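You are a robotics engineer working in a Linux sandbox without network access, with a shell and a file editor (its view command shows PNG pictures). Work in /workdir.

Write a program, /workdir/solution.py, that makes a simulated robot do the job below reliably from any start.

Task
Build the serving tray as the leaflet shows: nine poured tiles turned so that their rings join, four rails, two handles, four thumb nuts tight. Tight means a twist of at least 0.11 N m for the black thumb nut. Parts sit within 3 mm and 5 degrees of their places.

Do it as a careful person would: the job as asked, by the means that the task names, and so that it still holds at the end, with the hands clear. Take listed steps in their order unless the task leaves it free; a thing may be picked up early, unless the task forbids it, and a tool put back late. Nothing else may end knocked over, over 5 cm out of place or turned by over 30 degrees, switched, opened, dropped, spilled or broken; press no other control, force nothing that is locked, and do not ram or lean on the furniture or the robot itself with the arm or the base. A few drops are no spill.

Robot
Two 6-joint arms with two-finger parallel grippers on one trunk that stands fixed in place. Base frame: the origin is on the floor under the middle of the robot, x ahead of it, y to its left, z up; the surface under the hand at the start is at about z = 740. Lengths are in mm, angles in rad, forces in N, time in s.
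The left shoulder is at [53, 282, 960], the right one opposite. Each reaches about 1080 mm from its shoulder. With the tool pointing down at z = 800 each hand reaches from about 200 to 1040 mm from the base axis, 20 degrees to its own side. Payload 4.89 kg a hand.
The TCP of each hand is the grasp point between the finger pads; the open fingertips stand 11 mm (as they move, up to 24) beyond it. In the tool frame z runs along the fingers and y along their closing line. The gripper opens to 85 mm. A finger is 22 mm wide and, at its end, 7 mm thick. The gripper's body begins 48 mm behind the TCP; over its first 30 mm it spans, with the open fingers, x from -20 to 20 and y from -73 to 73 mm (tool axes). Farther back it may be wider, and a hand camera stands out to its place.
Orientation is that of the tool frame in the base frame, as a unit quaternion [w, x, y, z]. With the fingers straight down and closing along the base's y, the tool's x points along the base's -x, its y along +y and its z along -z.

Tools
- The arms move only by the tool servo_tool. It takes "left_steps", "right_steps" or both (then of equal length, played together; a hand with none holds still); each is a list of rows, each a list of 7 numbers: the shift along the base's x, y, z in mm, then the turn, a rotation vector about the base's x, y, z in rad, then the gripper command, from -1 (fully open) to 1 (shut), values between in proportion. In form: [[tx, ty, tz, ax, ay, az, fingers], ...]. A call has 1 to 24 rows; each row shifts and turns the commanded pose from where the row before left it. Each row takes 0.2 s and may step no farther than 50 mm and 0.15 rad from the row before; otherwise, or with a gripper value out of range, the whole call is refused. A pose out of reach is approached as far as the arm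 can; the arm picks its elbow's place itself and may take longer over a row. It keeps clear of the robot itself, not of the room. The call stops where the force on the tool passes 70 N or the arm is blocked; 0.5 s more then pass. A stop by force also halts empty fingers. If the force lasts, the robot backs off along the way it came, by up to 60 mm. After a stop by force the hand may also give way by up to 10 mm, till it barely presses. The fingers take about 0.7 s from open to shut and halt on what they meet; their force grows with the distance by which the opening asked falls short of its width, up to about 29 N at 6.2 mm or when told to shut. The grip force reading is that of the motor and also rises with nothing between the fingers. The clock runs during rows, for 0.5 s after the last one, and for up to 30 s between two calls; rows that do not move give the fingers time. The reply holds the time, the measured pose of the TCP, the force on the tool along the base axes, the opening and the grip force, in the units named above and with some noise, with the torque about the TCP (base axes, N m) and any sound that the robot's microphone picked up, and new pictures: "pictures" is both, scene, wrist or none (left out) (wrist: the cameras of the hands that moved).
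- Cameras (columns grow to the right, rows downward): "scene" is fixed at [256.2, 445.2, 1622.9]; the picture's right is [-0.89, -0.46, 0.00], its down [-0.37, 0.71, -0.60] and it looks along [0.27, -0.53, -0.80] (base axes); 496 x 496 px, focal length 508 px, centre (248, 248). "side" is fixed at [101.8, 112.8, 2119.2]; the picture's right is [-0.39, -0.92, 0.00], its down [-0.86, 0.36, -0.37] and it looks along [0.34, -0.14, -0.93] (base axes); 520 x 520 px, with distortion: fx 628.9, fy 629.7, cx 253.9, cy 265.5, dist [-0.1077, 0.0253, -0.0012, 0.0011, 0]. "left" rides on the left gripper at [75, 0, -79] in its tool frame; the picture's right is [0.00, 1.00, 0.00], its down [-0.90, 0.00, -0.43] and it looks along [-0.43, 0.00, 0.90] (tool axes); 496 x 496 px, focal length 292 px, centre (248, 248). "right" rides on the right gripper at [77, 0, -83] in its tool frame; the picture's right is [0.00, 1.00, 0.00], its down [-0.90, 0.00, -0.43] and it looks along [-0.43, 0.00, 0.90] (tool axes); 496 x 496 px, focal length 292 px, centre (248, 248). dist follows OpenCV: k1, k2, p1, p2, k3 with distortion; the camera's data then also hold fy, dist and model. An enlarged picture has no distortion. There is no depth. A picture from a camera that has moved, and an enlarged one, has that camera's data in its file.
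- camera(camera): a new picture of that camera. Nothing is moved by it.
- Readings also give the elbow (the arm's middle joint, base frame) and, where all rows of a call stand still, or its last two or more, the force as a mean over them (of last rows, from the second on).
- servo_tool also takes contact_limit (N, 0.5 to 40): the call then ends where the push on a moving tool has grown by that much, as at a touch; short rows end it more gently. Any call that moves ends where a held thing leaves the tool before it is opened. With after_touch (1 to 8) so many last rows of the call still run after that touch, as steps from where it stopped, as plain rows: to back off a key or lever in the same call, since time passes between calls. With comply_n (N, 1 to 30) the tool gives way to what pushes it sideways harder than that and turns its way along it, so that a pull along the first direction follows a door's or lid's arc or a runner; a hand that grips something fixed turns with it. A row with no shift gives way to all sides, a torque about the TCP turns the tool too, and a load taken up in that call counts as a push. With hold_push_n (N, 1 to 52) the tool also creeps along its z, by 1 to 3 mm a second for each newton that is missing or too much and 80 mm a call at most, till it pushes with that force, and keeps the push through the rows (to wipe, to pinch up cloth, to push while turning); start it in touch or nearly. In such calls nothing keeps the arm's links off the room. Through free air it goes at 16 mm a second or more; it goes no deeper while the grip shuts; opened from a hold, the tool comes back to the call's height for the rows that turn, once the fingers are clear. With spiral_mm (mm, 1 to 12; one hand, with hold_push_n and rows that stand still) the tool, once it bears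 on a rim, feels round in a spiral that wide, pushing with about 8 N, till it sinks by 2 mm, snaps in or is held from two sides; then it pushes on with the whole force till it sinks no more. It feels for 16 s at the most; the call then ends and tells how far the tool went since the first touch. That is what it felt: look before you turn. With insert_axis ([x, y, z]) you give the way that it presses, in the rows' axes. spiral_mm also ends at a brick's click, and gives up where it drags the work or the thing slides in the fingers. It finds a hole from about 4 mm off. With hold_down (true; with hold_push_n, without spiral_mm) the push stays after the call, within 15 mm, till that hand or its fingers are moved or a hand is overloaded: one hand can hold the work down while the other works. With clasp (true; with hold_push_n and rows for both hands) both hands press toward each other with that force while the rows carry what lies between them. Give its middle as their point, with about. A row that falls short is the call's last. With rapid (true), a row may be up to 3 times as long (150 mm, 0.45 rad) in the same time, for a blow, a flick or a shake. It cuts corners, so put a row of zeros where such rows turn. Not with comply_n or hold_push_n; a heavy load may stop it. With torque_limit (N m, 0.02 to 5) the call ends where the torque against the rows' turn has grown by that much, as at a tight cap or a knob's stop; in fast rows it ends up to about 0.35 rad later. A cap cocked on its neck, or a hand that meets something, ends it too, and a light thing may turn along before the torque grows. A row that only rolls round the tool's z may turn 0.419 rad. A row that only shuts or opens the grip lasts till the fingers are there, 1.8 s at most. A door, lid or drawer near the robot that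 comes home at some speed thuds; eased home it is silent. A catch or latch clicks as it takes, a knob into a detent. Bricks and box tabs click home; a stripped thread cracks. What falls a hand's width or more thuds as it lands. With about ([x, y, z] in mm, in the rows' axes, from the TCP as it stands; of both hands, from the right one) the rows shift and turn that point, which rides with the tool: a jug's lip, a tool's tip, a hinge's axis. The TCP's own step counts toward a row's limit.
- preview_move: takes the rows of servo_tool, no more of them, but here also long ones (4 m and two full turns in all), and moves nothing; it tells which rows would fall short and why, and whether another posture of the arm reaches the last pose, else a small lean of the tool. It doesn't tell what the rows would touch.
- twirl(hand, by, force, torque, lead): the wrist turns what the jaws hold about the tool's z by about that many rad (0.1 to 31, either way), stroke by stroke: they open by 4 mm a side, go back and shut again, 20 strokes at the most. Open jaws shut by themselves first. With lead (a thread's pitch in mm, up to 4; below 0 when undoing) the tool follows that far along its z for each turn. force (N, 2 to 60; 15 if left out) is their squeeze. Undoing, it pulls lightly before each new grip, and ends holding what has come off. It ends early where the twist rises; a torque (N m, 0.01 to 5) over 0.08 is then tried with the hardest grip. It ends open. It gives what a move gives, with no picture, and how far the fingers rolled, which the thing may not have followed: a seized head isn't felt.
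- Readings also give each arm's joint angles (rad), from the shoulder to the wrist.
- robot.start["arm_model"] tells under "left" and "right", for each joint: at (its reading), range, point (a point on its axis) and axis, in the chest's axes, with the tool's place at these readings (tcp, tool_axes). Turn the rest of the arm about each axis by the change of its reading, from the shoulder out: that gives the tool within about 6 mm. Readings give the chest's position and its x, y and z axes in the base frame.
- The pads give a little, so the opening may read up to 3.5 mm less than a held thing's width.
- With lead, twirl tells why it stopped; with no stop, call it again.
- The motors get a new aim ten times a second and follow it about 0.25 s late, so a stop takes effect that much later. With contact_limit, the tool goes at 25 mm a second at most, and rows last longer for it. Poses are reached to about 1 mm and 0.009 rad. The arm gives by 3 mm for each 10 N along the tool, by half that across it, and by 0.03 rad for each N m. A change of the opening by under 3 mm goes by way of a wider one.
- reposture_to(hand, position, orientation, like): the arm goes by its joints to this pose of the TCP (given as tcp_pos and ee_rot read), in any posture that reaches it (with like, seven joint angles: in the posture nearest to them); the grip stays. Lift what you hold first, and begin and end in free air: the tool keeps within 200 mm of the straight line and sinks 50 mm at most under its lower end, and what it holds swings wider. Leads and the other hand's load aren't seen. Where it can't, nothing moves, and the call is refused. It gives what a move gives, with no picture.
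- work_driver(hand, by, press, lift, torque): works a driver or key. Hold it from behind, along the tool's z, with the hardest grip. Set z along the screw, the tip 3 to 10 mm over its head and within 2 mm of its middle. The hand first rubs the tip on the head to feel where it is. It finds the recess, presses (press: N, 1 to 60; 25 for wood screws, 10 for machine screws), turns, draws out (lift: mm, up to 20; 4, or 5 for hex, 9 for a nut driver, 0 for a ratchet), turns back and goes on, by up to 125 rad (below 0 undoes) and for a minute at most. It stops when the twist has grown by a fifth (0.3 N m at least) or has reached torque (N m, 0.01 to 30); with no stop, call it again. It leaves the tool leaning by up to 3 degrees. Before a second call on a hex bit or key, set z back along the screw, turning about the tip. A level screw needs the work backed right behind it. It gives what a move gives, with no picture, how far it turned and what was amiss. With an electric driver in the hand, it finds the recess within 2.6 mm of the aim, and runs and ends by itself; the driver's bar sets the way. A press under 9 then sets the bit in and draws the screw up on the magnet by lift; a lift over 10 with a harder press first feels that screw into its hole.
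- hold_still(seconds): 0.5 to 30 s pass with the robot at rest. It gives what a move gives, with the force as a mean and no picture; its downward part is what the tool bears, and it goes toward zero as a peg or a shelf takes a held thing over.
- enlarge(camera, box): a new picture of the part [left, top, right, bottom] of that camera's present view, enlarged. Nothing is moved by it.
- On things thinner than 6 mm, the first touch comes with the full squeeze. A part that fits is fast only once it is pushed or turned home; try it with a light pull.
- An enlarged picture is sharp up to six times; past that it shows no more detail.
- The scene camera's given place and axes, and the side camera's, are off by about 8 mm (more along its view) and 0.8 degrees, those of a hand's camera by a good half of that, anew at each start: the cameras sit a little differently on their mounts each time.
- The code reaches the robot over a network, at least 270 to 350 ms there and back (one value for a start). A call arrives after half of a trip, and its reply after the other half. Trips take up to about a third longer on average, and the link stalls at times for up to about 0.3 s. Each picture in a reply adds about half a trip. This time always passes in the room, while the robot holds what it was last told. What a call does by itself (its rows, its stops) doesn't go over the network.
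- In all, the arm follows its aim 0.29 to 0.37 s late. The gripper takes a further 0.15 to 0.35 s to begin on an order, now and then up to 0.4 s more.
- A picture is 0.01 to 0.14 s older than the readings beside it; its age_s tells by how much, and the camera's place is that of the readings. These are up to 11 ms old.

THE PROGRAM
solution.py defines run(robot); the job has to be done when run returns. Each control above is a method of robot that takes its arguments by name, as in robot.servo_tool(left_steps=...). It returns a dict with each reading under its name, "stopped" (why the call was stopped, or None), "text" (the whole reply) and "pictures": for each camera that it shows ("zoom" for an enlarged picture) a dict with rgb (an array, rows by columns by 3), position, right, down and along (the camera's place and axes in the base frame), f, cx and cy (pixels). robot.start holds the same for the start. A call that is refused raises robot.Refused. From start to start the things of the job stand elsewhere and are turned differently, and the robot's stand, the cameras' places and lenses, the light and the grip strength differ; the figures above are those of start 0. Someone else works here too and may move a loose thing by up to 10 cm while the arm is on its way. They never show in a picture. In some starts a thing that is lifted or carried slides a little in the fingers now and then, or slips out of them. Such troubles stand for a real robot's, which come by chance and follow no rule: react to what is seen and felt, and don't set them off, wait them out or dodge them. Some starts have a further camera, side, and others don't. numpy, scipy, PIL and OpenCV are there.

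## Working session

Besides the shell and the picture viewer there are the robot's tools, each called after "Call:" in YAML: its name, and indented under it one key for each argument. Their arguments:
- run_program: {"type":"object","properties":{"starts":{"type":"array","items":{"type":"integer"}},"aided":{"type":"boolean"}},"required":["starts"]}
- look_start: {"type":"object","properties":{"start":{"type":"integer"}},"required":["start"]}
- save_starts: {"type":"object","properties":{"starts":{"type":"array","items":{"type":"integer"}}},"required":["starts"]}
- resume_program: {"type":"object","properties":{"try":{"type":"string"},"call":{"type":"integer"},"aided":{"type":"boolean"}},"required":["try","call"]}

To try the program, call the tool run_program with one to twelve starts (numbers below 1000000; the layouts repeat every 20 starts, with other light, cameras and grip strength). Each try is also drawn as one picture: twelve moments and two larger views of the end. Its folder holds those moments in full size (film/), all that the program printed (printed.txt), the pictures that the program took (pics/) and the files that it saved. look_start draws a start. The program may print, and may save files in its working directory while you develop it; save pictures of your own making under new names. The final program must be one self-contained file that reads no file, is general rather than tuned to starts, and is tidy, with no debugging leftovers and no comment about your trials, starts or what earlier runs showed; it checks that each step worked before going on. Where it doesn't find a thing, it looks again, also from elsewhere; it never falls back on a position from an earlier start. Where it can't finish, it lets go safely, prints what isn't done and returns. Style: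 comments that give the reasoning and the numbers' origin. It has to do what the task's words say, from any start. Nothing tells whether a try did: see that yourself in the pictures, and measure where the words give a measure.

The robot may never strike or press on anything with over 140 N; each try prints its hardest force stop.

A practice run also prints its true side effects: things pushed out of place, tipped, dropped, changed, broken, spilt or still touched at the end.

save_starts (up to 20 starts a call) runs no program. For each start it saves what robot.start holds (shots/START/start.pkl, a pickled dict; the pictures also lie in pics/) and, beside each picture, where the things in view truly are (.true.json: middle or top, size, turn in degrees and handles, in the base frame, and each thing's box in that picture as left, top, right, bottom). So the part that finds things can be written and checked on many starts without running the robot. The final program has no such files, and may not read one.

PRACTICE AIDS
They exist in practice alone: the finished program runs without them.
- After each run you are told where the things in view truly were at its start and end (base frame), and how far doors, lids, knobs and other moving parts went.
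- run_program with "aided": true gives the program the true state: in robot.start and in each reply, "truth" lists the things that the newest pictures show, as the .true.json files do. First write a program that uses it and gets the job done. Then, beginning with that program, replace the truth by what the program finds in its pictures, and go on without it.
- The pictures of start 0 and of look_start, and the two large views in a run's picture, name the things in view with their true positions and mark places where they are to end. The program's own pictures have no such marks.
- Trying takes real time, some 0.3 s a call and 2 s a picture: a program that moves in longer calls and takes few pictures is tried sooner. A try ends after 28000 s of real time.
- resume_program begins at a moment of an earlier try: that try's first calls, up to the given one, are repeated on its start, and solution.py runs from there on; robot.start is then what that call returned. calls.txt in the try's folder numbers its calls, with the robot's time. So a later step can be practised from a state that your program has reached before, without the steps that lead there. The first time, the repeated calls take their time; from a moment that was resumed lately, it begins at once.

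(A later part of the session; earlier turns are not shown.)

```bash
cd /workdir && wc -l src/*.py && cat src/a_core.py
```

```text
  293 src/a_core.py
  338 src/b_parts.py
   84 src/c_table.py
  271 src/d_job.py
   74 src/dev.py
  329 src/e_job.py
   39 src/x1.py
   41 src/x2.py
   24 src/x3.py
   22 src/x4.py
    8 src/x5.py
   27 src/x6.py
   35 src/x7.py
    8 src/x8.py
 1593 total
import functools
import itertools

import cv2
import numpy as np
from scipy.ndimage import gaussian_filter1d, map_coordinates
from scipy.optimize import least_squares
from scipy.spatial.transform import Rotation

DOWN = np.diag([-1.0, 1.0, -1.0])
UP = np.array([0.0, 0.0, 1.0])
QUARTER = np.pi / 2


class Trouble(Exception):
    """A step did not work out."""


class Lost(Trouble):
    """A part is not where it was."""

    def __init__(self, part, text):
        super().__init__(text)
        self.part = part


# ---------------------------------------------------------------- poses

def turn(vector):
    return Rotation.from_rotvec(vector).as_matrix()


def rotvec(matrix):
    return Rotation.from_matrix(matrix).as_rotvec()


def pose(position=(0, 0, 0), yaw=0.0, axes=None):
    """A 4 x 4 pose: the given axes, turned by yaw about the vertical, at position."""
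    T = np.eye(4)
    T[:2, :2] = [[np.cos(yaw), -np.sin(yaw)], [np.sin(yaw), np.cos(yaw)]]
    if axes is not None:
        T[:3, :3] = T[:3, :3] @ axes
    T[:3, 3] = position
    return T


def nudged(T, x):
    """T shifted by x[:3] and turned by x[3:6], both in its own axes."""
    return T @ pose(x[:3], axes=turn(x[3:6]))


def raised(T, height):
    return pose(UP * height) @ T


def at_height(T, z):
    return raised(T, z - T[2, 3])


def apply(T, points):
    return np.asarray(points, float) @ T[:3, :3].T + T[:3, 3]


def inverse(T):
    return pose(-T[:3, :3].T @ T[:3, 3], axes=T[:3, :3].T)


def yaw_of(T):
    """Heading, read off the y axis: that is the same for a part and for a tool pointing down."""
    return np.arctan2(-T[0, 1], T[1, 1])


def tilt_of(T):
    return np.arccos(min(abs(T[2, 2]), 1.0))


def between(a, b, t):
    """The pose at the share t of the way from a to b. The heading never passes 180 degrees, where the wrist ends."""
    spin = yaw_of(b) - yaw_of(a)
    lean = rotvec(turn(-UP * spin) @ b[:3, :3] @ a[:3, :3].T)
    return pose(a[:3, 3] + t * (b[:3, 3] - a[:3, 3]), t * spin, turn(t * lean) @ a[:3, :3])


def wrap(angle, period=2 * np.pi):
    return (angle + period / 2) % period - period / 2


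def corners(T, half_x, half_y, z=0.0):
    return apply(T, [[sx * half_x, sy * half_y, z] for sx in (-1, 1) for sy in (-1, 1)])


def plane_points(T, half_x, half_y, step):
    """A raster on the x-y plane of T: rows run along x, columns along y."""
    x = np.arange(-round(half_x / step), round(half_x / step) + 1) * step
    y = np.arange(-round(half_y / step), round(half_y / step) + 1) * step
    return T[:3, 3] + x[:, None, None] * T[:3, 0] + y[:, None] * T[:3, 1]


# ---------------------------------------------------------------- pictures

def tone(rgb):
    """Two colour ratios and the lightness, in logarithms: a colour cast or dim light only shifts them."""
    log = np.log(np.asarray(rgb, np.float32) + 8)
    return np.stack([log[..., 0] - log[..., 1], log[..., 2] - log[..., 1], 0.5 * log.mean(-1)], -1)


class View:
    """A picture with its camera. `mount` corrects the camera's stated pose."""

    def __init__(self, picture, mount=np.zeros(6)):
        self.rgb = np.asarray(picture["rgb"], np.float32)
        self.tones = tone(self.rgb)
        self.f, self.centre = picture["f"], np.array([picture["cx"], picture["cy"]])
        u, _, v = np.linalg.svd(np.stack([picture[k] for k in ("right", "down", "along")], 1))
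        self.stated = pose(picture["position"], axes=u @ v)
        self.set_mount(mount)

    def set_mount(self, mount):
        self.T = nudged(self.stated, mount)
        self.eye = self.T[:3, 3]

    def project(self, points):
        d = (np.asarray(points, float) - self.eye) @ self.T[:3, :3]
        return self.centre + self.f * d[..., :2] / np.maximum(d[..., 2:], 1e-3)

    def on_plane(self, pixels, T, z=0.0):
        """Where the pixels' rays meet the level z of the frame T, in T's axes."""
        d = (np.asarray(pixels, float) - self.centre) / self.f
        rays = np.concatenate([d, np.ones(d.shape[:-1] + (1,))], -1) @ self.T[:3, :3].T @ T[:3, :3]
        eye = apply(inverse(T), self.eye)
        return eye + rays * ((z - eye[2]) / rays[..., 2])[..., None]

    def sample(self, points, image=None):
        """The picture's values at the points; NaN outside it. Pixel i spans i to i + 1."""
        uv = (self.project(points) - 0.5).astype(np.float32)
        image = self.rgb if image is None else image
        out = cv2.remap(image, uv.reshape(len(uv), -1, 2), None, cv2.INTER_LINEAR, borderValue=(np.nan,) * 4)
        return out.reshape(uv.shape[:-1] + image.shape[2:])

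    def hide_beyond(self, points):
        """Blanks the rows from the uppermost of these points down, to leave out the fingers."""
        row = max(int(self.project(points)[:, 1].min()) - 3, 0)
        self.rgb[row:] = self.tones[row:] = np.nan
        return self


# ---------------------------------------------------------------- arms

def tip_length(opening):
    """How far the fingertips stand beyond the TCP; measured by touching the table."""
    return np.interp(opening, [0, 20, 30, 50, 60, 70, 85], [23.9, 24.1, 23.4, 20.8, 18.9, 16.3, 10.9])


@functools.cache
def hand_points(opening):
    """Points on the outside of the hand, in the tool's axes: fingers, links, body, camera."""
    tip, inner = tip_length(opening), opening / 2
    boxes = [(11, inner, tip), (11, inner + 7, tip), (11, inner + 12, tip - 18), (14, inner + 24, tip - 40),
             (20, inner / 3 + 59, -48), (20, inner / 3 + 59, -78)]
    points = [[sx * x, sy * y, z] for x, y, z in boxes for sx in (-1, -0.5, 0, 0.5, 1) for sy in (-1, 1)]
    around = np.linspace(0, 2 * np.pi, 12, endpoint=False)
    points += [[45 * np.cos(a), 45 * np.sin(a), z] for a in around for z in (-78, -140, -200)]
    points += [[x, y, z] for x in (55, 105) for y in (-24, 24) for z in (-65, -115)]
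    return np.array(points)


class Arm:
    """One arm. `T` is the tool's measured pose and `aim` the pose that it is taken to be commanded to.

    `load` is the part in its fingers, and `held` that part's pose in the tool's axes.
    """

    def __init__(self, robot, name):
        self.robot, self.name = robot, name
        self.side = 1 if name == "left" else -1
        self.mount, self.fingers = np.zeros(6), -1.0
        self.load = self.held = None
        self.read(robot.start)
        self.aim = self.T
        self.whole = robot.start["pictures"][name]
        self.stated_camera = inverse(self.T) @ View(self.whole).stated
        self.root = np.add(robot.start["chest position"], robot.start["arm_model"][name]["point"][0])

    def read(self, reply):
        w, x, y, z = reply[self.name + "_ee_rot"]
        self.T = pose(reply[self.name + "_tcp_pos"], axes=Rotation.from_quat([x, y, z, w]).as_matrix())
        self.width = reply[self.name + "_grip_width"]
        self.force = np.array(reply.get(self.name + "_mean force", reply[self.name + "_wrist_force"]))
        self.moment = np.array(reply[self.name + "_moment"])
        self.stopped = reply["stopped"]
        return reply

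    @property
    def camera(self):
        """The hand camera's pose in the tool's axes."""
        return nudged(self.stated_camera, self.mount)

    def reaches(self, T):
        """Whether the pose is within the arm's reach, and within the wrist's travel with some to spare."""
        # From arm_model: the wrist lies 242 mm behind the TCP, 134 mm beside the arm's plane and 100 mm
        # beyond the end of the forearm; upper arm and forearm stretch to 817 mm; the last joint turns 3.05 rad.
        wrist = apply(T, [0, 0, -242]) - self.root
        distance = max(np.hypot(*wrist[:2]), 135.0)
        stretch = np.hypot(np.sqrt(distance ** 2 - 134 ** 2) - 100, wrist[2])
        straight = np.arctan2(wrist[1], wrist[0]) + self.side * np.arcsin(134 / distance)
        yaw = yaw_of(T)
        # The other hand waits 470 mm to its own side, and both are 146 mm wide.
        return (200 < stretch < 800 and abs(yaw - straight) < 2.85 and abs(yaw) < 2.95
                and self.side * T[1, 3] > -260)

    def rows(self, start, goal, step):
        """Rows for a straight move, of that many mm and a little under 0.15 rad at most."""
        angle = 20 * np.linalg.norm(rotvec(between(start, goal, 0.05)[:3, :3] @ start[:3, :3].T))
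        n = int(max(np.linalg.norm((goal - start)[:3, 3]) / step, angle / 0.14)) + 1
        path = [between(start, goal, i / n) for i in range(n + 1)]
        return [[*(b - a)[:3, 3], *rotvec(b[:3, :3] @ a[:3, :3].T), self.fingers] for a, b in zip(path, path[1:])]

    def move(self, *goals, step=40.0, rest=3, **options):
        """Goes through the poses and comes to rest. Returns False if something stopped it."""
        rows = []
        for start, goal in zip((self.aim,) + goals, goals):
            rows += self.rows(start, goal, step)
        rows += [[0.0] * 6 + [self.fingers]] * rest
        for part in np.array_split(rows, (len(rows) + 23) // 24):
            self.read(self.robot.servo_tool(**{self.name + "_steps": part.tolist()}, **options))
            if self.stopped:
                break
        self.aim = goals[-1] if goals else self.aim
        off = inverse(self.aim) @ self.T
        if self.stopped or "hold_push_n" in options or np.linalg.norm(off[:3, 3]) > 3.5:
            self.aim = self.T
        elif goals and np.linalg.norm(self.force) < 2:
            # The tool scatters by about 0.5 mm round its aim, so one reading corrects the aim only in part.
            self.aim = nudged(self.aim, 0.4 * np.r_[off[:3, 3], rotvec(off[:3, :3])])
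        return not self.stopped

    def go(self, *goals, **options):
        """A move through free air, which has to arrive."""
        for path in (goals, goals[-1:]):
            if not self.move(*path, **options):
                raise Trouble(f"the {self.name} arm was stopped ({self.stopped})")
            if np.linalg.norm((self.T - goals[-1])[:3, 3]) < 3.5:
                return
        raise Trouble(f"the {self.name} arm does not get to {goals[-1][:3, 3].round()}")

    def set_opening(self, opening):
        self.fingers = float(1 - 2 * opening / 85)

    def grip(self, opening):
        self.set_opening(opening)
        self.move(rest=4)

    def settle(self, goal, points, tolerance, tries=8):
        """Brings the points (in the tool's axes) to where the goal puts them. Returns how far off they stay."""
        for i in range(tries + 1):
            error = apply(self.T, points) - apply(goal, points)
            off = max(np.hypot(error[:, 0], error[:, 1]).max(), np.abs(error[:, 2]).max() / 2)
            if off < tolerance or i == tries:
                return off
            # Steps under 1 mm or 0.008 rad may be ignored, so a correction goes by way of a larger one.
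            twisted = np.linalg.norm(error - error.mean(0), axis=1).max() > 0.6 * tolerance
            self.go(raised(nudged(goal, [0, 0, 0, 0, 0, 0.012 * twisted]), 1.5), goal, rest=2)

    def look(self, points=None):
        """A picture from the hand camera, enlarged to just hold the points if there are any."""
        if points is None:
            return View(self.robot.camera(camera=self.name)["pictures"][self.name], self.mount)
        size = len(self.whole["rgb"])
        d = apply(inverse(self.T @ self.camera), points).reshape(-1, 3)
        uv = np.clip([self.whole["cx"], self.whole["cy"]] + self.whole["f"] * d[:, :2] / d[:, 2:], 0, size)
        half = int(np.clip(np.ptp(uv, axis=0).max() / 2 + 2, size / 12 + 1, size / 2))
        if half > 0.42 * size:
            return self.look()
        u, v = np.clip((uv.min(0) + uv.max(0)) / 2, half, size - half).astype(int).tolist()
        reply = self.robot.enlarge(camera=self.name, box=[u - half, v - half, u + half, v + half])
        return View(reply["pictures"]["zoom"], self.mount)

    def look_around(self):
        """The whole picture, down to the fingertips."""
        return self.look().hide_beyond(corners(self.T, 12, self.width / 2, tip_length(self.width)))

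    def facing(self, point, distance, yaw=0.0, pitch=0.0, roll=0.0, row=-0.25, column=0.0):
        """The tool pose that shows the point from that distance, above the fingers in the picture."""
        T = pose(yaw=yaw, axes=turn([0, pitch, 0]) @ turn([roll, 0, 0]) @ DOWN)
        ray = np.array([column, row, 1]) / np.linalg.norm([column, row, 1])
        T[:3, 3] = point - apply(T @ self.camera, ray * distance)
        return T

    def over(self, point, height, yaw=0.0):
        """The pose with the tool pointing down and the camera straight above the point."""
        T = pose(yaw=yaw, axes=DOWN)
        T[:3, 3] = point + UP * height - apply(T, self.camera[:3, 3])
        return T
```

```bash
cd /workdir && cat src/b_parts.py
```

```text
# ---------------------------------------------------------------- the parts

PITCH = 53.0
STUD = 91.0
BOARD = 12.0
STUD_TIP = 32.0
SHOULDER = 81.0
RIB = 3.4
CIRCLE = np.array([[np.cos(a), np.sin(a), 0] for a in np.arange(32) * np.pi / 16])
STUD_RIM = np.r_[2 * CIRCLE, 3 * CIRCLE - UP], np.r_[CIRCLE, CIRCLE]
RIB_OUTLINE = np.array([[1.0, 0.0], [1.0, 1.8], [0.3, RIB]])

COLOURS = {"table": (120, 120, 120), "white": (155, 165, 185), "gold": (145, 120, 40), "teal": (20, 100, 115),
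           "blue": (30, 50, 145), "navy": (22, 28, 65), "walnut": (108, 88, 83), "brass": (135, 102, 28),
           "black": (26, 28, 33), "wood": (109, 88, 72)}
RINGS = ((8, "white"), (29, "gold"), (36.3, "white"), (58.5, "teal"), (65.5, "white"), (76, "teal"),
         (87.3, "blue"), (93.5, "white"), (999, "navy"))


class Kind:
    """A sort of part. Its origin is the middle of its underside, and x runs along it."""

    def __init__(self, name, half, height, turns, tips, colour=None, cell=None, end_height=None):
        self.name, self.half, self.height = name, np.array(half, float), height
        self.turns, self.tips, self.colour, self.cell = turns, tips, colour, cell
        self.end_height = height if end_height is None else end_height
        self.long = half[0] > half[1]
        self.bevel = 0.38 if cell else 0.15 if colour == "walnut" else 0.0
        self.width, self.tall = (10, 36) if colour == "brass" else (2 * half[1], height)
        # A rail's top is no darker than the shadow round it, so it is told by its hue.
        self.weights = np.float32([1, 1, 0.15 if colour == "walnut" else 1])

    def covers(self, points, margin=0.0):
        if self is NUT:
            return np.hypot(points[..., 0], points[..., 1]) <= self.half[0] + margin
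        return (np.abs(points[..., :2]) <= self.half + margin).all(-1)

    def top(self, points):
        return np.where(np.abs(points[..., 0]) > SHOULDER, self.end_height, self.height)

    def paint(self, points):
        """The colours of the part's upper face at the points."""
        if self.cell is None:
            return np.array(COLOURS[self.colour])
        radius = np.linalg.norm(points[..., :2] + PITCH * np.array(self.cell), axis=-1)
        return np.array([COLOURS[name] for _, name in RINGS])[np.searchsorted([r for r, _ in RINGS], radius)]

    @functools.cache
    def pattern(self, step, margin=6.0):
        """A raster of points on the part and on the table round it, and their tones as a camera blurs them."""
        half = np.round((self.half + margin) / step) * step
        points = plane_points(np.eye(4), *half, step / 3)
        rgb = np.where(self.covers(points)[..., None], self.paint(points), COLOURS["table"]).astype(np.float32)
        tones = tone(cv2.GaussianBlur(rgb, (0, 0), 1.2 / (step / 3))[::3, ::3]) * self.weights
        points = points[::3, ::3]
        points[..., 2] = self.top(points)
        return points, tones

    @functools.cache
    def rim(self):
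        """Points on the edges of the upper face, and the directions that lead out of it there."""
        if self is NUT:
            points, normals = np.r_[11.4 * CIRCLE, 4.35 * CIRCLE], np.r_[CIRCLE, CIRCLE]
        else:
            marks = []
            for axis in (0, 1):
                span = self.half[1 - axis] - (7.5 if self is HANDLE else 2.5)
                for along in np.linspace(-span, span, max(int(span / 2), 5)):
                    for sign in (-1, 1):
                        normal = sign * np.eye(3)[axis]
                        marks.append((normal * (self.half[axis] - self.bevel) + along * np.eye(3)[1 - axis], normal))
            if self.long:
                marks += [(3.5 * d + [sign * STUD, 0, 0], -d) for sign in (-1, 1) for d in CIRCLE[::2]]
            points, normals = map(np.array, zip(*marks))
        return points + np.outer(self.top(points), UP), normals


class Tray(Kind):
    """The base with the parts that are in place on it, taken as one thing. Its origin is on the base's top."""

    def __init__(self, done=()):
        super().__init__("base", (101, 101), 0, 4, (), "wood")
        self.done = tuple(done)
        self.cells = [tuple(np.round(slot[:2, 3] / PITCH).astype(int)) for kind, slot in done if kind.cell]

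    def paint(self, points):
        flat = np.abs(points[..., :2])
        ribs = (np.abs(wrap(flat - PITCH / 2, PITCH)).min(-1) < 1.3) & (flat.max(-1) < SHOULDER)
        rgb = np.where(ribs[..., None], COLOURS["black"], COLOURS["wood"])
        for kind, slot in self.done:
            local = apply(inverse(slot), points)
            covered = kind.covers(local)
            rgb[covered] = kind.paint(local[covered])
        return rgb

    def top(self, points):
        height = np.zeros(points.shape[:-1])
        for kind, slot in self.done:
            height[kind.covers(apply(inverse(slot), points), 1.5)] = slot[2, 3] + kind.height
        return height

    def rim(self):
        """The rims of the tiles."""
        rims = [(apply(slot, kind.rim()[0]), kind.rim()[1] @ slot[:3, :3].T) for kind, slot in self.done if kind.cell]
        return [np.concatenate(both) for both in zip(*rims)]


MIDDLE = Kind("middle tile", (25, 25), 10, 4, (2.5, 5.5), cell=(0, 0))
EDGE = Kind("edge tile", (25, 25), 10, 1, (2.5, 5.5), cell=(1, 0))
CORNER = Kind("corner tile", (25, 25), 10, 1, (4, 5.5), cell=(1, 1))
LOW_RAIL = Kind("lower rail", (101, 10), 18, 2, (11, 13.5), "walnut", end_height=9)
HIGH_RAIL = Kind("upper rail", (101, 10), 18, 2, (11, 13.5), "walnut")
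HANDLE = Kind("handle", (101, 10), 3, 2, (14, 22), "brass")
NUT = Kind("thumb nut", (12, 12), 11, 1, (3, 5.5), "black")
RAILS = (LOW_RAIL, HIGH_RAIL)
KINDS = (MIDDLE, EDGE, CORNER, *RAILS, HANDLE, NUT)


def likeness(view, kind, T, margin=6.0):
    """Correlation (1 at best) between the picture and a part lying at T, and the picture's contrast."""
    points, tones = kind.pattern(1.5, margin)
    seen = view.sample(apply(T, points), view.tones) * kind.weights
    # Where a flank of the part faces the camera, the rim beyond it shows that flank, not the table.
    eye = apply(inverse(T), view.eye)
    foot = points + (eye - points) * (points[..., 2:] / (points[..., 2:] - eye[2]))
    known = np.isfinite(seen[..., 0])
    if known.mean() < 0.9:
        return 0.0, 0.0
    known &= kind.covers(points) | ~kind.covers(foot)
    seen, tones = seen[known] - seen[known].mean(0), tones[known] - tones[known].mean(0)
    product = (seen * tones).sum()
    return product / np.sqrt((seen ** 2).sum() * (tones ** 2).sum() + 1e-9), product / (tones ** 2).sum()


def climb(views, kind, T, axes=(0, 1, 5), first=3.0, last=0.5):
    """Slides and turns T, along and about these of its axes, to where the likeness is best."""
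    def score(trial):
        return np.mean([likeness(view, kind, trial)[0] for view in views])

    moves = np.eye(6)[list(axes)] / [1, 1, 1, 25, kind.half[0], kind.half[0]]
    best, size = score(T), first
    while size >= last:
        trials = [nudged(T, move * size * sign) for move in moves for sign in (-1, 1)]
        scores = [score(trial) for trial in trials]
        if max(scores) > best + 1e-4:
            best, T = max(scores), trials[np.argmax(scores)]
        else:
            size /= 2
    return best, T


class Part:
    def __init__(self, kind, T, score=0.0):
        self.kind, self.T, self.score = kind, T, score
        self.sure, self.failures = False, 0

    def is_same(self, other):
        """Whether the two look alike and lie alike."""
        off = inverse(other.T) @ self.T
        return (self.kind.colour == other.kind.colour and self.kind.cell == other.kind.cell
                and abs(off[0, 3]) < 0.3 * self.kind.half[0] + 5 and abs(off[1, 3]) < 10
                and (self.kind is NUT or abs(wrap(yaw_of(off), 2 * np.pi / self.kind.turns)) < 0.25))

    def overlaps(self, other):
        """Whether the two cannot both be there: a middle point of one lies in the other."""
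        return any(b.kind.covers(apply(inverse(b.T) @ a.T, np.outer([-0.5, 0, 0.5], [a.kind.half[0], 0, 0]))).any()
                   for a, b in ((self, other), (other, self)))


def is_gone(view, part):
    """Whether the view shows the part's place, but not the part."""
    points = corners(part.T, *(part.kind.half + 10))
    return np.isfinite(view.sample(points)).all() and likeness(view, part.kind, part.T)[0] < 0.3


def without_doubles(parts):
    kept = []
    for part in sorted(parts, key=lambda p: -p.score):
        if not any(part.overlaps(other) for other in kept):
            kept.append(part)
    return kept


def find_parts(view, frame, radius, kinds=KINDS, least=0.6):
    """The parts that lie level with the frame, within about that radius of it, and are at least that alike."""
    step, hits = 3.0, []
    blurred = cv2.GaussianBlur(view.tones, (0, 0), 1.0 * view.f / (view.eye[2] - frame[2, 3]))
    for i, yaw in enumerate(yaw_of(frame) + np.radians(np.arange(-45, 45, 3.75))):
        points = plane_points(pose(frame[:3, 3] + 8 * UP, yaw), radius, radius, step)
        image = view.sample(points, blurred)
        image = np.where(np.isnan(image), np.nanmedian(image[::4, ::4], axis=(0, 1)), image)
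        for kind in kinds:
            # Only large parts need the fine steps in heading; both sorts of rail look alike at this size.
            if (i % 3 and kind.half[0] < 50) or (i and kind is NUT) or (kind is LOW_RAIL and HIGH_RAIL in kinds):
                continue
            for quarter in range(1 if kind is NUT else 4 // kind.turns):
                model = np.ascontiguousarray(np.rot90(kind.pattern(step)[1], quarter))
                match = cv2.matchTemplate(image * kind.weights, model, cv2.TM_CCOEFF_NORMED)
                peaks = (match > least - 0.05) & (match == cv2.dilate(match, np.ones((7, 7), np.uint8)))
                for row, col in np.argwhere(peaks):
                    place = points[row + model.shape[0] // 2, col + model.shape[1] // 2] - 8 * UP
                    hits.append(Part(kind, pose(place, yaw + quarter * QUARTER), match[row, col]))
    parts = []
    for kind in kinds:
        for hit in without_doubles([h for h in hits if h.kind is kind and likeness(view, kind, h.T)[1] > 0.2]):
            for sort in RAILS if kind in RAILS else (kind,):
                score, T = climb([view], sort, hit.T)
                if score > least and likeness(view, sort, T)[1] > 0.3:
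                    parts.append(Part(sort, T, score))
    return without_doubles(parts)


def edge_profiles(view, T, rim, across):
    """How clear an edge there is, from 0 to 1, along a short line across each rim point."""
    points, normals = rim
    lines = points[:, None] + normals[:, None] * across[:, None]
    sideways = np.cross(UP, normals)[:, None, None] * np.linspace(-0.4, 0.4, 5)[:, None]
    colour = np.log(view.sample(apply(T, lines[:, :, None] + sideways)).mean(2) + 20)
    pixel = np.linalg.norm(view.eye - T[:3, 3]) / view.f
    width = max(1.5, 0.6 * pixel / (across[1] - across[0]))
    step = gaussian_filter1d(colour, width, axis=1, order=1, mode="nearest") * 2.5 * width
    # Shadows change only the lightness, so that counts for less than the colour.
    size = np.nan_to_num(np.linalg.norm(step - 0.6 * step.mean(-1, keepdims=True), axis=-1))
    return size / (0.5 * size + 0.5 * size.max(1, keepdims=True) + 0.05)


def fit_rim(views, T, rim, spread, reach=3.0, pivot=None):
    """Moves T so that the rim lies on edges. `spread` is how far it may be off along and about the pivot's axes.

    Returns the pose and the share of the rim points in view that have an edge right there.
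    """
    points, normals = rim
    pivot = T if pivot is None else pivot
    relative, x, chance = inverse(pivot) @ T, np.zeros(6), np.random.default_rng(0)
    scatter = np.eye(6)
    for span in (reach, np.sqrt(reach), 1.0):
        across = np.linspace(-1.3 * span, 1.3 * span, 27 + 2 * int(3 * span))
        here, *near = [nudged(pivot, (x + dx) * spread) @ relative for dx in [np.zeros(6), *0.01 * np.eye(6)]]
        profiles, slopes = [], []
        for view in views:
            seen = np.isfinite(view.sample(apply(here, points))[:, 0])
            profiles.append(edge_profiles(view, here, rim, across)[seen])
            moved = [view.on_plane(view.project(apply(other, points)), here, points[:, 2]) for other in near]
            slopes.append(100 * ((np.array(moved) - points) * normals).sum(-1)[:, seen])
        profiles, slopes = np.vstack(profiles), np.hstack(slopes)
        if len(profiles) < 12:
            return T, 0.0

        def clarity(steps):
            column = (steps @ slopes - across[0]) / (across[1] - across[0])
            return map_coordinates(profiles, [np.indices(column.shape)[1], column], order=1)

        # Random trials are drawn ever closer round the best ones; single edges would mislead a local search.
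        step = np.zeros(6)
        for count in (3000,) + (500,) * 6:
            trials = chance.multivariate_normal(step, scatter, count)
            best = trials[np.argsort(0.005 * ((x + trials) ** 2).sum(1) - clarity(trials).mean(1))[:30]]
            step, scatter = best.mean(0), 1.5 * np.cov(best.T)
        x = x + step
        scatter = np.linalg.inv(np.eye(6) + slopes @ slopes.T / len(profiles) / (0.2 * span) ** 2)
    return nudged(pivot, x * spread) @ relative, (clarity(step[None]) > 0.4).mean()


# ---------------------------------------------------------------- the base

def rib_marks(view, base, reach, filled=()):
    """Both edges of the bare ribs where they show near their expected places: (axis, offset, pixels)."""
    across = np.arange(-reach, reach + 0.01, 0.1)
    marks = []
    for axis, line, cell in np.ndindex(2, 4, 3):
        if any((c[axis] in (line - 2, line - 1)) and c[1 - axis] == cell - 1 for c in filled):
            continue
        offset = (line - 1.5) * PITCH
        for along in (cell - 1 + np.linspace(-0.3, 0.3, 4)) * PITCH:
            local = np.zeros((len(across), 5, 3))
            local[..., axis], local[..., 1 - axis] = offset + across[:, None], along + np.linspace(-2, 2, 5)
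            red = view.sample(apply(base, local))[..., 0].mean(1)
            if np.isnan(red).any():
                continue
            first = last = np.argmin(gaussian_filter1d(red, 5))
            dark, wood = red[first], min(red[:5].mean(), red[-5:].mean())
            if wood < 1.6 * dark + 10:
                continue
            level = (dark + wood) / 2
            while first > 0 and red[first] < level:
                first -= 1
            while last < len(red) - 1 and red[last] < level:
                last += 1
            edges = np.zeros((2, 3))
            edges[:, 1 - axis] = along
            edges[0, axis] = offset + across[first] + 0.1 * (red[first] - level) / (red[first] - red[first + 1])
            edges[1, axis] = offset + across[last] - 0.1 * (red[last] - level) / (red[last] - red[last - 1])
            if edges[1, axis] - edges[0, axis] < 5:
                marks.append((axis, offset, *view.project(apply(base, edges)).ravel()))
    return np.array(marks).reshape(-1, 6)


def rib_errors(view, base, marks):
    """How far (mm) the ribs' middles are seen from where that base pose puts them."""
    axis, n = marks[:, 0].astype(int), np.arange(len(marks))
    eye = apply(inverse(base), view.eye)
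    error = 0
    for sign, pixels in ((-1, marks[:, 2:4]), (1, marks[:, 4:6])):
        seen = view.on_plane(pixels, base)[n, axis]
        slope = (seen - eye[axis]) / eye[2]
        # On the far side of a rib the outline is its top, not its foot.
        outline = (RIB_OUTLINE[:, 0] + sign * slope[:, None] * RIB_OUTLINE[:, 1]).max(1)
        error = error + (seen - marks[:, 1] - sign * outline) / 2
    return error


def fit_ribs(views, base, reaches, filled=(), height=False, mount=None):
    """Refines the base's pose on its ribs; if asked, also its height and the camera's mount.

    Returns the pose, the mount, and the least number of marks that agree in any view and direction.
    """
    x = np.r_[base[:3, 3], yaw_of(base), np.zeros(6) if mount is None else mount]
    free = np.array([True, True, height, True] + [mount is not None] * 6)
    scale = np.array([1, 1, 1, 0.01, 1, 1, 1, 0.01, 0.01, 0.01])

    def errors(values):
        x[free] = values
        if mount is not None:
            for view in views:
                view.set_mount(x[4:])
        return [rib_errors(view, pose(x[:3], x[3]), m) for view, m in zip(views, marks)]

    for reach in reaches:
        marks = [rib_marks(view, pose(x[:3], x[3]), reach, filled) for view in views]
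        start = x[free]
        # A weak pull toward the start keeps a fit on few marks from wandering.
        fit = least_squares(lambda v: np.concatenate(errors(v) + [(v - start) / scale[free] / 100]), start,
                            loss="soft_l1", f_scale=0.15, x_scale=scale[free])
        final = errors(fit.x)
    good = min((np.abs(e[m[:, 0] == axis]) < 0.45).sum() for e, m in zip(final, marks) for axis in (0, 1))
    return pose(x[:3], x[3]), x[4:], good
```

```bash
cd /workdir && cat src/c_table.py src/d_job.py
```

```text
# ---------------------------------------------------------------- what stands in the way

class Table:
    """A map of the table: where it is bare, the leaflets and the wall behind, and other people's things."""

    STEP = 3.0
    CLUTTER = 60.0
    WALL = 195.0
    LEAN = np.radians(30)
    BOARD_TOP = 270.0

    def __init__(self, z):
        self.z = z
        self.points = plane_points(pose([660, 0, z]), 510, 690, self.STEP)
        self.x, self.y = self.points[:, 0, 0], self.points[0, :, 1]
        self.seen, self.bare, self.paper = (np.zeros(self.points.shape[:2], bool) for _ in range(3))
        self.foot, self.boards = None, np.zeros(len(self.y), bool)
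        self.clutter = np.full(self.seen.shape, 999.0, np.float32)

    def add(self, view, table_tone):
        tones = view.sample(self.points, cv2.GaussianBlur(view.tones, (0, 0), 1.2)) - table_tone
        # Against the table, paper is about 0.15 bluer than red; the table itself varies by 0.05.
        cool = tones[..., 1] - tones[..., 0]
        glare = view.sample(self.points).max(-1) > 250
        self.seen |= np.isfinite(cool)
        self.bare |= (np.abs(cool) < 0.075) & (np.abs(tones[..., 0]) < 0.06) | glare & (np.abs(cool) < 0.14)
        self.paper |= (cool > 0.09) & (cool < 0.3) & (tones[..., 2] > -0.3)

    def find_foot(self):
        """Finds the line on which the leaflets stand: behind it much more of the table's width is paper."""
        self.left = self.y[(self.bare.sum(0) * self.STEP > 150).nonzero()[0].max()]
        width = (self.paper & ~self.bare)[:, self.y < self.left].sum(1) * self.STEP
        rise = np.convolve(width, np.r_[np.ones(4), -np.ones(4)] / 4, "same")
        if rise.max() > 120:
            self.foot = self.x[np.argmax(rise)] - self.STEP
        return self.foot is not None

    def finish(self, outlines):
        """Works out the obstacles. What lies within the outlines (pose, half sizes) belongs to the job."""
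        ours = np.zeros_like(self.seen)
        for T, half in outlines:
            ours |= (np.abs(apply(inverse(T), self.points)[..., :2]) < np.add(half, 10)).all(-1)
        taken = self.seen & ~self.bare & ~ours
        self.front = self.x[(self.bare.sum(1) * self.STEP > 300).nonzero()[0].min()]
        back = (self.x > self.foot + 15) & (self.x < self.foot + 160)
        boards = (taken[back].sum(0) > self.bare[back].sum(0)) & (self.y < self.left)
        self.boards = cv2.morphologyEx(boards.astype(np.uint8), cv2.MORPH_OPEN, np.ones((9, 1))).ravel() > 0
        taken &= ((self.x > self.front + 10) & (self.x < self.foot - 10))[:, None]
        taken &= (self.y < self.left - 10)
        taken = cv2.morphologyEx(taken.astype(np.uint8), cv2.MORPH_OPEN, np.ones((5, 5)))
        taken[:, self.y > self.left + 70] = 1
        self.clutter = cv2.distanceTransform(1 - taken, cv2.DIST_L2, 5) * self.STEP - self.STEP

    def cell(self, points):
        return [(points[..., 0] - self.x[0]) / self.STEP, (points[..., 1] - self.y[0]) / self.STEP]

    def beside_boards(self, y):
        return np.abs(np.subtract.outer(y, self.y[self.boards])).min(-1, initial=999) - self.STEP

    def gap_to_tall(self, points):
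        """Least distance from the points to the leaflets, taken as solid wedges, and to the wall."""
        depth, height = points[:, 0] - self.foot, points[:, 2] - self.z
        to_board = np.maximum.reduce([height * np.sin(self.LEAN) - depth * np.cos(self.LEAN),
                                      height - self.BOARD_TOP, self.beside_boards(points[:, 1])])
        return min(to_board.min(), self.WALL - depth.max())

    def gap_to_clutter(self, points):
        beside = map_coordinates(self.clutter, self.cell(points), order=1, mode="nearest")
        return np.maximum(beside, points[:, 2] - self.z - self.CLUTTER).min()

    def holds(self, point):
        """Whether a part could lie there, so that it is not a printed one or a thing on the next table."""
        x, y = point[:2]
        on_board = x > self.foot and self.beside_boards(y) < 0
        return self.front < x < self.foot + self.WALL and y < self.left and not on_board

    def is_free(self, points, margin):
        """Whether the points lie on table that was seen, that far from its edges and from other people's things."""
        x, y = points[:, 0], points[:, 1]
        return (self.front + margin < x.min() and x.max() < self.foot - margin and y.max() < self.left - margin
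                and map_coordinates(self.seen, self.cell(points), order=0).all()
                and self.gap_to_clutter(points) > margin)


# ---------------------------------------------------------------- the workplace

AROUND = [pose(yaw=i * QUARTER) for i in range(4)]

# The leaflet's steps: each part and its place, seen from the middle of the base's upper face.
STEPS = ([(MIDDLE, pose())]
         + [(EDGE, R @ pose([PITCH, 0, 0])) for R in AROUND]
         + [(CORNER, R @ pose([PITCH, PITCH, 0])) for R in AROUND]
         + [(LOW_RAIL, pose([s * STUD, 0, 0], QUARTER)) for s in (1, -1)]
         + [(HIGH_RAIL, pose([0, s * STUD, 0])) for s in (-1, 1)]
         + [(HANDLE, pose([0, s * STUD, 18])) for s in (-1, 1)]
         + [(NUT, R @ pose([STUD, STUD, 21])) for R in AROUND])


def spread(kind, along, across, height, roll, pitch, yaw):
    """How far a part may be off; the turns are given as the way (mm) that its edges go."""
    return np.array([along, across, height, roll / kind.half[1], pitch / kind.half[0], yaw / kind.half[0]])


def alike(kind):
    return RAILS if kind in RAILS else (kind,)


def box_gaps(points, T, half, height):
    """How far each point is beside, and how far above, a box that stands on T."""
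    local = apply(inverse(T), points)
    return np.linalg.norm(np.maximum(np.abs(local[:, :2]) - half, 0), axis=1), local[:, 2] - height


class Workplace:
    """What is known of the table, the tray and the loose parts, and how the arms get about among them."""

    def __init__(self, robot):
        self.robot = robot
        self.arms = (Arm(robot, "left"), Arm(robot, "right"))
        self.base = self.table = self.active = None
        self.tray, self.loose, self.todo = Tray(), [], list(STEPS)

    # ---- moving about

    def park(self, arm):
        arm.set_opening(85)
        self.travel(arm, pose([420, arm.side * 470, 960], axes=DOWN))

    def use(self, arm):
        """Only one arm is over the work at a time."""
        if self.active not in (None, arm):
            self.park(self.active)
        self.active = arm

    def obstacles(self, *but):
        """Boxes (pose, half sizes, height) for the loose parts and for the tray as far as it is built."""
        boxes = [(self.base, (101, 101), 0)]
        boxes += [(self.base @ R @ pose([STUD, STUD, 0]), (3, 3), STUD_TIP) for R in AROUND]
        placed = [Part(kind, self.base @ slot) for kind, slot in self.tray.done]
        for part in self.loose + placed:
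            if part not in but:
                boxes.append((part.T, part.kind.half, part.kind.height))
                boxes += [(part.T, (50, 5), HANDLE.tall)] * (part.kind is HANDLE)
        return boxes

    def route(self, arm, goal, level):
        """Up to the level and across, round the front of the leaflets if they are in the way."""
        ends = [at_height(T, max(T[2, 3], level)) for T in (arm.aim, goal)]
        if self.table is None or self.table.foot is None:
            return ends
        points = hand_points(round(max(arm.width, 42.5 * (1 - arm.fingers))))
        if arm.load:
            points = np.r_[points, corners(arm.held, *arm.load.kind.half)]
        gaps = [self.table.gap_to_tall(apply(between(*ends, t), points)) for t in np.linspace(0, 1, 25)]
        if min(gaps) > min(15, gaps[0] - 1, gaps[-1] - 1):
            return ends
        return [ends[0], *[pose([min(0, self.table.foot - 120 - T[0, 3]), 0, 0]) @ T for T in ends], ends[1]]

    def travel(self, arm, goal):
        """Moves the empty hand, with its fingertips some 100 mm above the table."""
        arm.go(*self.route(arm, goal, (740 if self.table is None else self.table.z) + 120), goal)

    def is_safe(self, arm, T):
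        return arm.reaches(T) and self.table.gap_to_tall(apply(T, hand_points(85))) > 15

    def viewpoint(self, arm, point, distance, pitch=0.15, roll=0.0):
        """A pose from which the camera faces the point, leaning back from the leaflets as far as needed."""
        for less in (0, 0.15, 0.3, 0.45, 0.6):
            T = arm.facing(point, distance, pitch=pitch - less, roll=roll)
            if self.is_safe(arm, T):
                return T
        return None

    def face(self, point, distance, **angles):
        """Brings a hand camera to face the point, and returns its arm."""
        for arm in sorted(self.arms, key=lambda a: a is not self.active):
            T = self.viewpoint(arm, point, distance, **angles)
            if T is not None:
                self.use(arm)
                self.travel(arm, T)
                return arm
        raise Trouble(f"no camera can get a view of {point.round()}")

    # ---- getting to know the place

    def find_base(self, arm, near):
        """Coarse pose of the base. A find counts only in the middle of the picture, where all of it shows."""
        for shift in ((0, 0), (70, 0), (-90, 0), (0, 150), (0, -150)):
            frame = pose([*shift, 0]) @ near
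            for _ in range(3):
                self.travel(arm, arm.facing(frame[:3, 3], 380, pitch=0.1, row=-0.35))
                found = find_parts(arm.look_around(), frame, 300, [self.tray], 0.3)
                if not found:
                    break
                way, frame = np.linalg.norm((found[0].T - frame)[:2, 3]), found[0].T
                if way < 25 and found[0].score > 0.45:
                    return frame
        raise Trouble("the base is not to be found")

    def calibrate(self, arm):
        """Finds how the camera really sits on the hand, from nine views of the base's ribs, far and near."""
        self.use(arm)
        base = pose([640, 30, 740 + BOARD]) if self.base is None else self.base
        for attempt in range(3):
            if attempt or self.base is None:
                base = self.find_base(arm, base)
            views = []
            for yaw, pitch, roll, distance, column in (
                    (0, 0, 0, 260, -0.42), (-60, 25, 0, 230, 0), (0, 5, 20, 240, 0),
                    (0, 0, 0, 260, 0.42), (60, -15, 0, 250, 0), (30, 25, -15, 220, 0)):
                angles = np.radians([yaw * arm.side, pitch, roll * arm.side])
                self.travel(arm, arm.facing(base[:3, 3], distance, *angles, column=column * arm.side))
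                views.append(arm.look(corners(base, 88, 88)))
                if len(views) == 1:
                    base = fit_ribs(views, base, (18, 8, 4), height=True)[0]
            base, mount, good = fit_ribs(views, base, (16, 8, 4), height=True, mount=arm.mount)
            if good < 8:
                continue
            for yaw in (1.2, 0, -1.2):
                arm.go(pose(base[:3, 3] + 65 * UP, yaw * arm.side, DOWN) @ pose([-25, 0, 0]))
                views.append(arm.look_around())
            base, mount, good = fit_ribs(views, base, (4, 4), height=True, mount=mount)
            if good >= 6:
                self.base, arm.mount = base, mount
                return
        raise Trouble(f"the {arm.name} camera could not be calibrated")

    def sweep(self, arm, shift=0.0):
        """Yields views of this arm's half of the table from 390 mm above it, front to back, and their middles."""
        self.use(arm)
        arm.set_opening(85)
        x, y = 310 + shift, self.base[1, 3] + (175 if arm.side > 0 else -245) + shift * arm.side
        while x < 950:
            self.travel(arm, arm.over(np.array([x, y, self.table.z]), 390))
            yield arm.look_around(), pose([x + 80, y, self.table.z])
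            last = 999 if self.table.foot is None else self.table.foot - 25
            if x > last - 20:
                return
            x = min(x + 118, last)

    def prepare(self):
        """Calibrates both hand cameras, maps the table and takes stock of the parts."""
        self.park(self.arms[1])
        found = []
        for arm in self.arms:
            self.calibrate(arm)
            self.table = self.table or Table(self.base[2, 3] - BOARD)
            table_tone = None
            for view, frame in self.sweep(arm):
                if table_tone is None:
                    front = plane_points(pose([-150, 0, -BOARD]) @ self.base, 100, 200, 4)
                    table_tone = np.nanmedian(view.sample(front, view.tones), axis=(0, 1))
                self.table.add(view, table_tone)
                found += find_parts(view, frame, 350, least=0.7)
                if frame[0, 3] > 700:
                    self.table.find_foot()
        if self.table.foot is None:
            raise Trouble("the leaflet, which the arms must keep clear of, is not to be found")
        self.take_stock(found)

    def take_stock(self, found):
        found = [p for p in without_doubles(found) if not self.tray.covers(apply(inverse(self.base), p.T[:3, 3]))]
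        self.table.finish([(self.base, self.tray.half)] + [(p.T, p.kind.half) for p in found])
        for part in found:
            if self.table.holds(part.T[:3, 3]) and self.lacks(part.kind):
                self.loose.append(part)
        self.table.finish([(self.base, self.tray.half)] + [(p.T, p.kind.half) for p in self.loose])

    def lacks(self, kind):
        return sum(k in alike(kind) for k, _ in self.todo) > sum(p.kind in alike(kind) for p in self.loose)

    # ---- keeping track

    def look_at_base(self, tray):
        """Measures where the base is now, given what is on it: it slides easily. Returns the picture."""
        for _ in range(3):
            arm = self.face(self.base[:3, 3], 240)
            view = arm.look(corners(self.base, 112, 112, 10))
            score, base = climb([view], tray, self.base, first=4.0, last=1.0)
            if score > 0.4 and np.linalg.norm((base - self.base)[:2, 3]) < 15:
                if len(tray.cells) < 9:
                    base, _, good = fit_ribs([view], base, (5, 4), tray.cells)
                    if good >= 3:
                        self.base = base
                        return view
                if tray.cells:
                    base, good = fit_rim([view], base, tray.rim(), spread(tray, 1, 1, 0.01, 0.01, 0.01, 1), 2.0)
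                    if good > 0.5:
                        self.base = base
                        return view
            self.base = self.find_base(arm, self.base)
        raise Trouble("the base cannot be measured")

    def look_at_studs(self, arm, slot, places):
        """Corrects the base's pose by the studs at these places along the slot, each seen from straight above."""
        pairs = []
        for place in places:
            tip = at_height(self.base @ slot @ pose([place, 0, 0]), self.base[2, 3] + STUD_TIP)
            poses = [arm.over(tip[:3, 3], 160, yaw) for yaw in (0, 0.8, -0.8, 1.6, -1.6, 2.4, -2.4)]
            self.travel(arm, next((T for T in poses if self.is_safe(arm, T)), poses[0]))
            seen, good = fit_rim([arm.look(corners(tip, 12, 12))], tip, STUD_RIM, np.r_[1, 1, [1e-4] * 4], 2.0)
            if good < 0.5:
                raise Trouble("a stud does not show where it should")
            pairs.append((tip[:3, 3], seen[:3, 3]))
        expected, seen = np.swapaxes(pairs, 0, 1)
        spin = np.subtract(*(np.arctan2(*(p[-1] - p[0])[1::-1]) for p in (seen, expected)))
        self.base = pose(seen.mean(0), spin) @ pose(-expected.mean(0)) @ self.base

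    def examine(self, part):
        """Measures a part that may lie askew or on something, from three sides. Returns whether it is there."""
        views, point = [], apply(part.T, UP * part.kind.height)
        for pitch, roll in ((0.15, -0.3), (0.15, 0.3), (-0.25, 0.0)):
            arm = self.face(point, 260 if part.kind.long else 200, pitch=pitch, roll=roll)
            views.append(arm.look(corners(part.T, *(part.kind.half + 25), part.kind.height)))
        fits = []
        for kind in alike(part.kind):
            score, T = climb(views, kind, part.T, range(6) if kind.cell else (0, 1, 2, 4, 5), 6.0)
            T, good = fit_rim(views, T, kind.rim(), spread(kind, 2, 2, 2, 1.5, 2, 2), 4.0)
            fits.append((good, score, kind, T))
        good, part.score, part.kind, part.T = max(fits, key=lambda fit: fit[0])
        if part.T[2, 3] < self.table.z + 1.5 and tilt_of(part.T) < 0.07:
            part.T = pose([*part.T[:2, 3], self.table.z], yaw_of(part.T))
        # Nothing lies inside the tray or the table: such a find is an edge of something else.
        inside = plane_points(part.T @ pose(4 * UP), *(0.8 * part.kind.half), 4).reshape(-1, 3)
        gaps = [box_gaps(inside, *box) for box in self.obstacles(*self.loose)]
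        sunk = inside[:, 2].min() < self.table.z or any(((b == 0) & (a < 0)).mean() > 0.2 for b, a in gaps)
        return good > 0.6 and part.score > 0.4 and not sunk

    def views_round(self, point):
        """Yields views of the table and their middles: first round the point, then all over."""
        for shift in ((0, 0), (90, 0), (-110, 0)):
            frame = pose([min(point[0] + shift[0], self.table.foot), point[1] + shift[1], self.table.z])
            yield self.face(frame[:3, 3], 350).look_around(), frame
        for arm in sorted(self.arms, key=lambda a: -a.side * point[1]):
            yield from self.sweep(arm, 55)

    def search(self, kind, point):
        """Looks for a part that has been moved or has fallen, beginning round the point."""
        false = []
        for view, frame in self.views_round(point):
            self.loose = [p for p in self.loose if not is_gone(view, p)]
            found = find_parts(view, frame, 300)
            found += find_parts(view, frame, 300, alike(kind), 0.4)
            for part in without_doubles(found):
                known = self.loose + false + [Part(k, self.base @ slot) for k, slot in self.tray.done]
                if (self.lacks(part.kind) and self.table.holds(part.T[:3, 3])
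                        and not any(part.is_same(other) for other in known)):
                    false.append(Part(part.kind, part.T))
                    if self.examine(part) and not any(part.is_same(other) for other in known):
                        self.loose.append(part)
                    if not self.lacks(kind):
                        return
        raise Trouble(f"a {kind.name} is not to be found")
```

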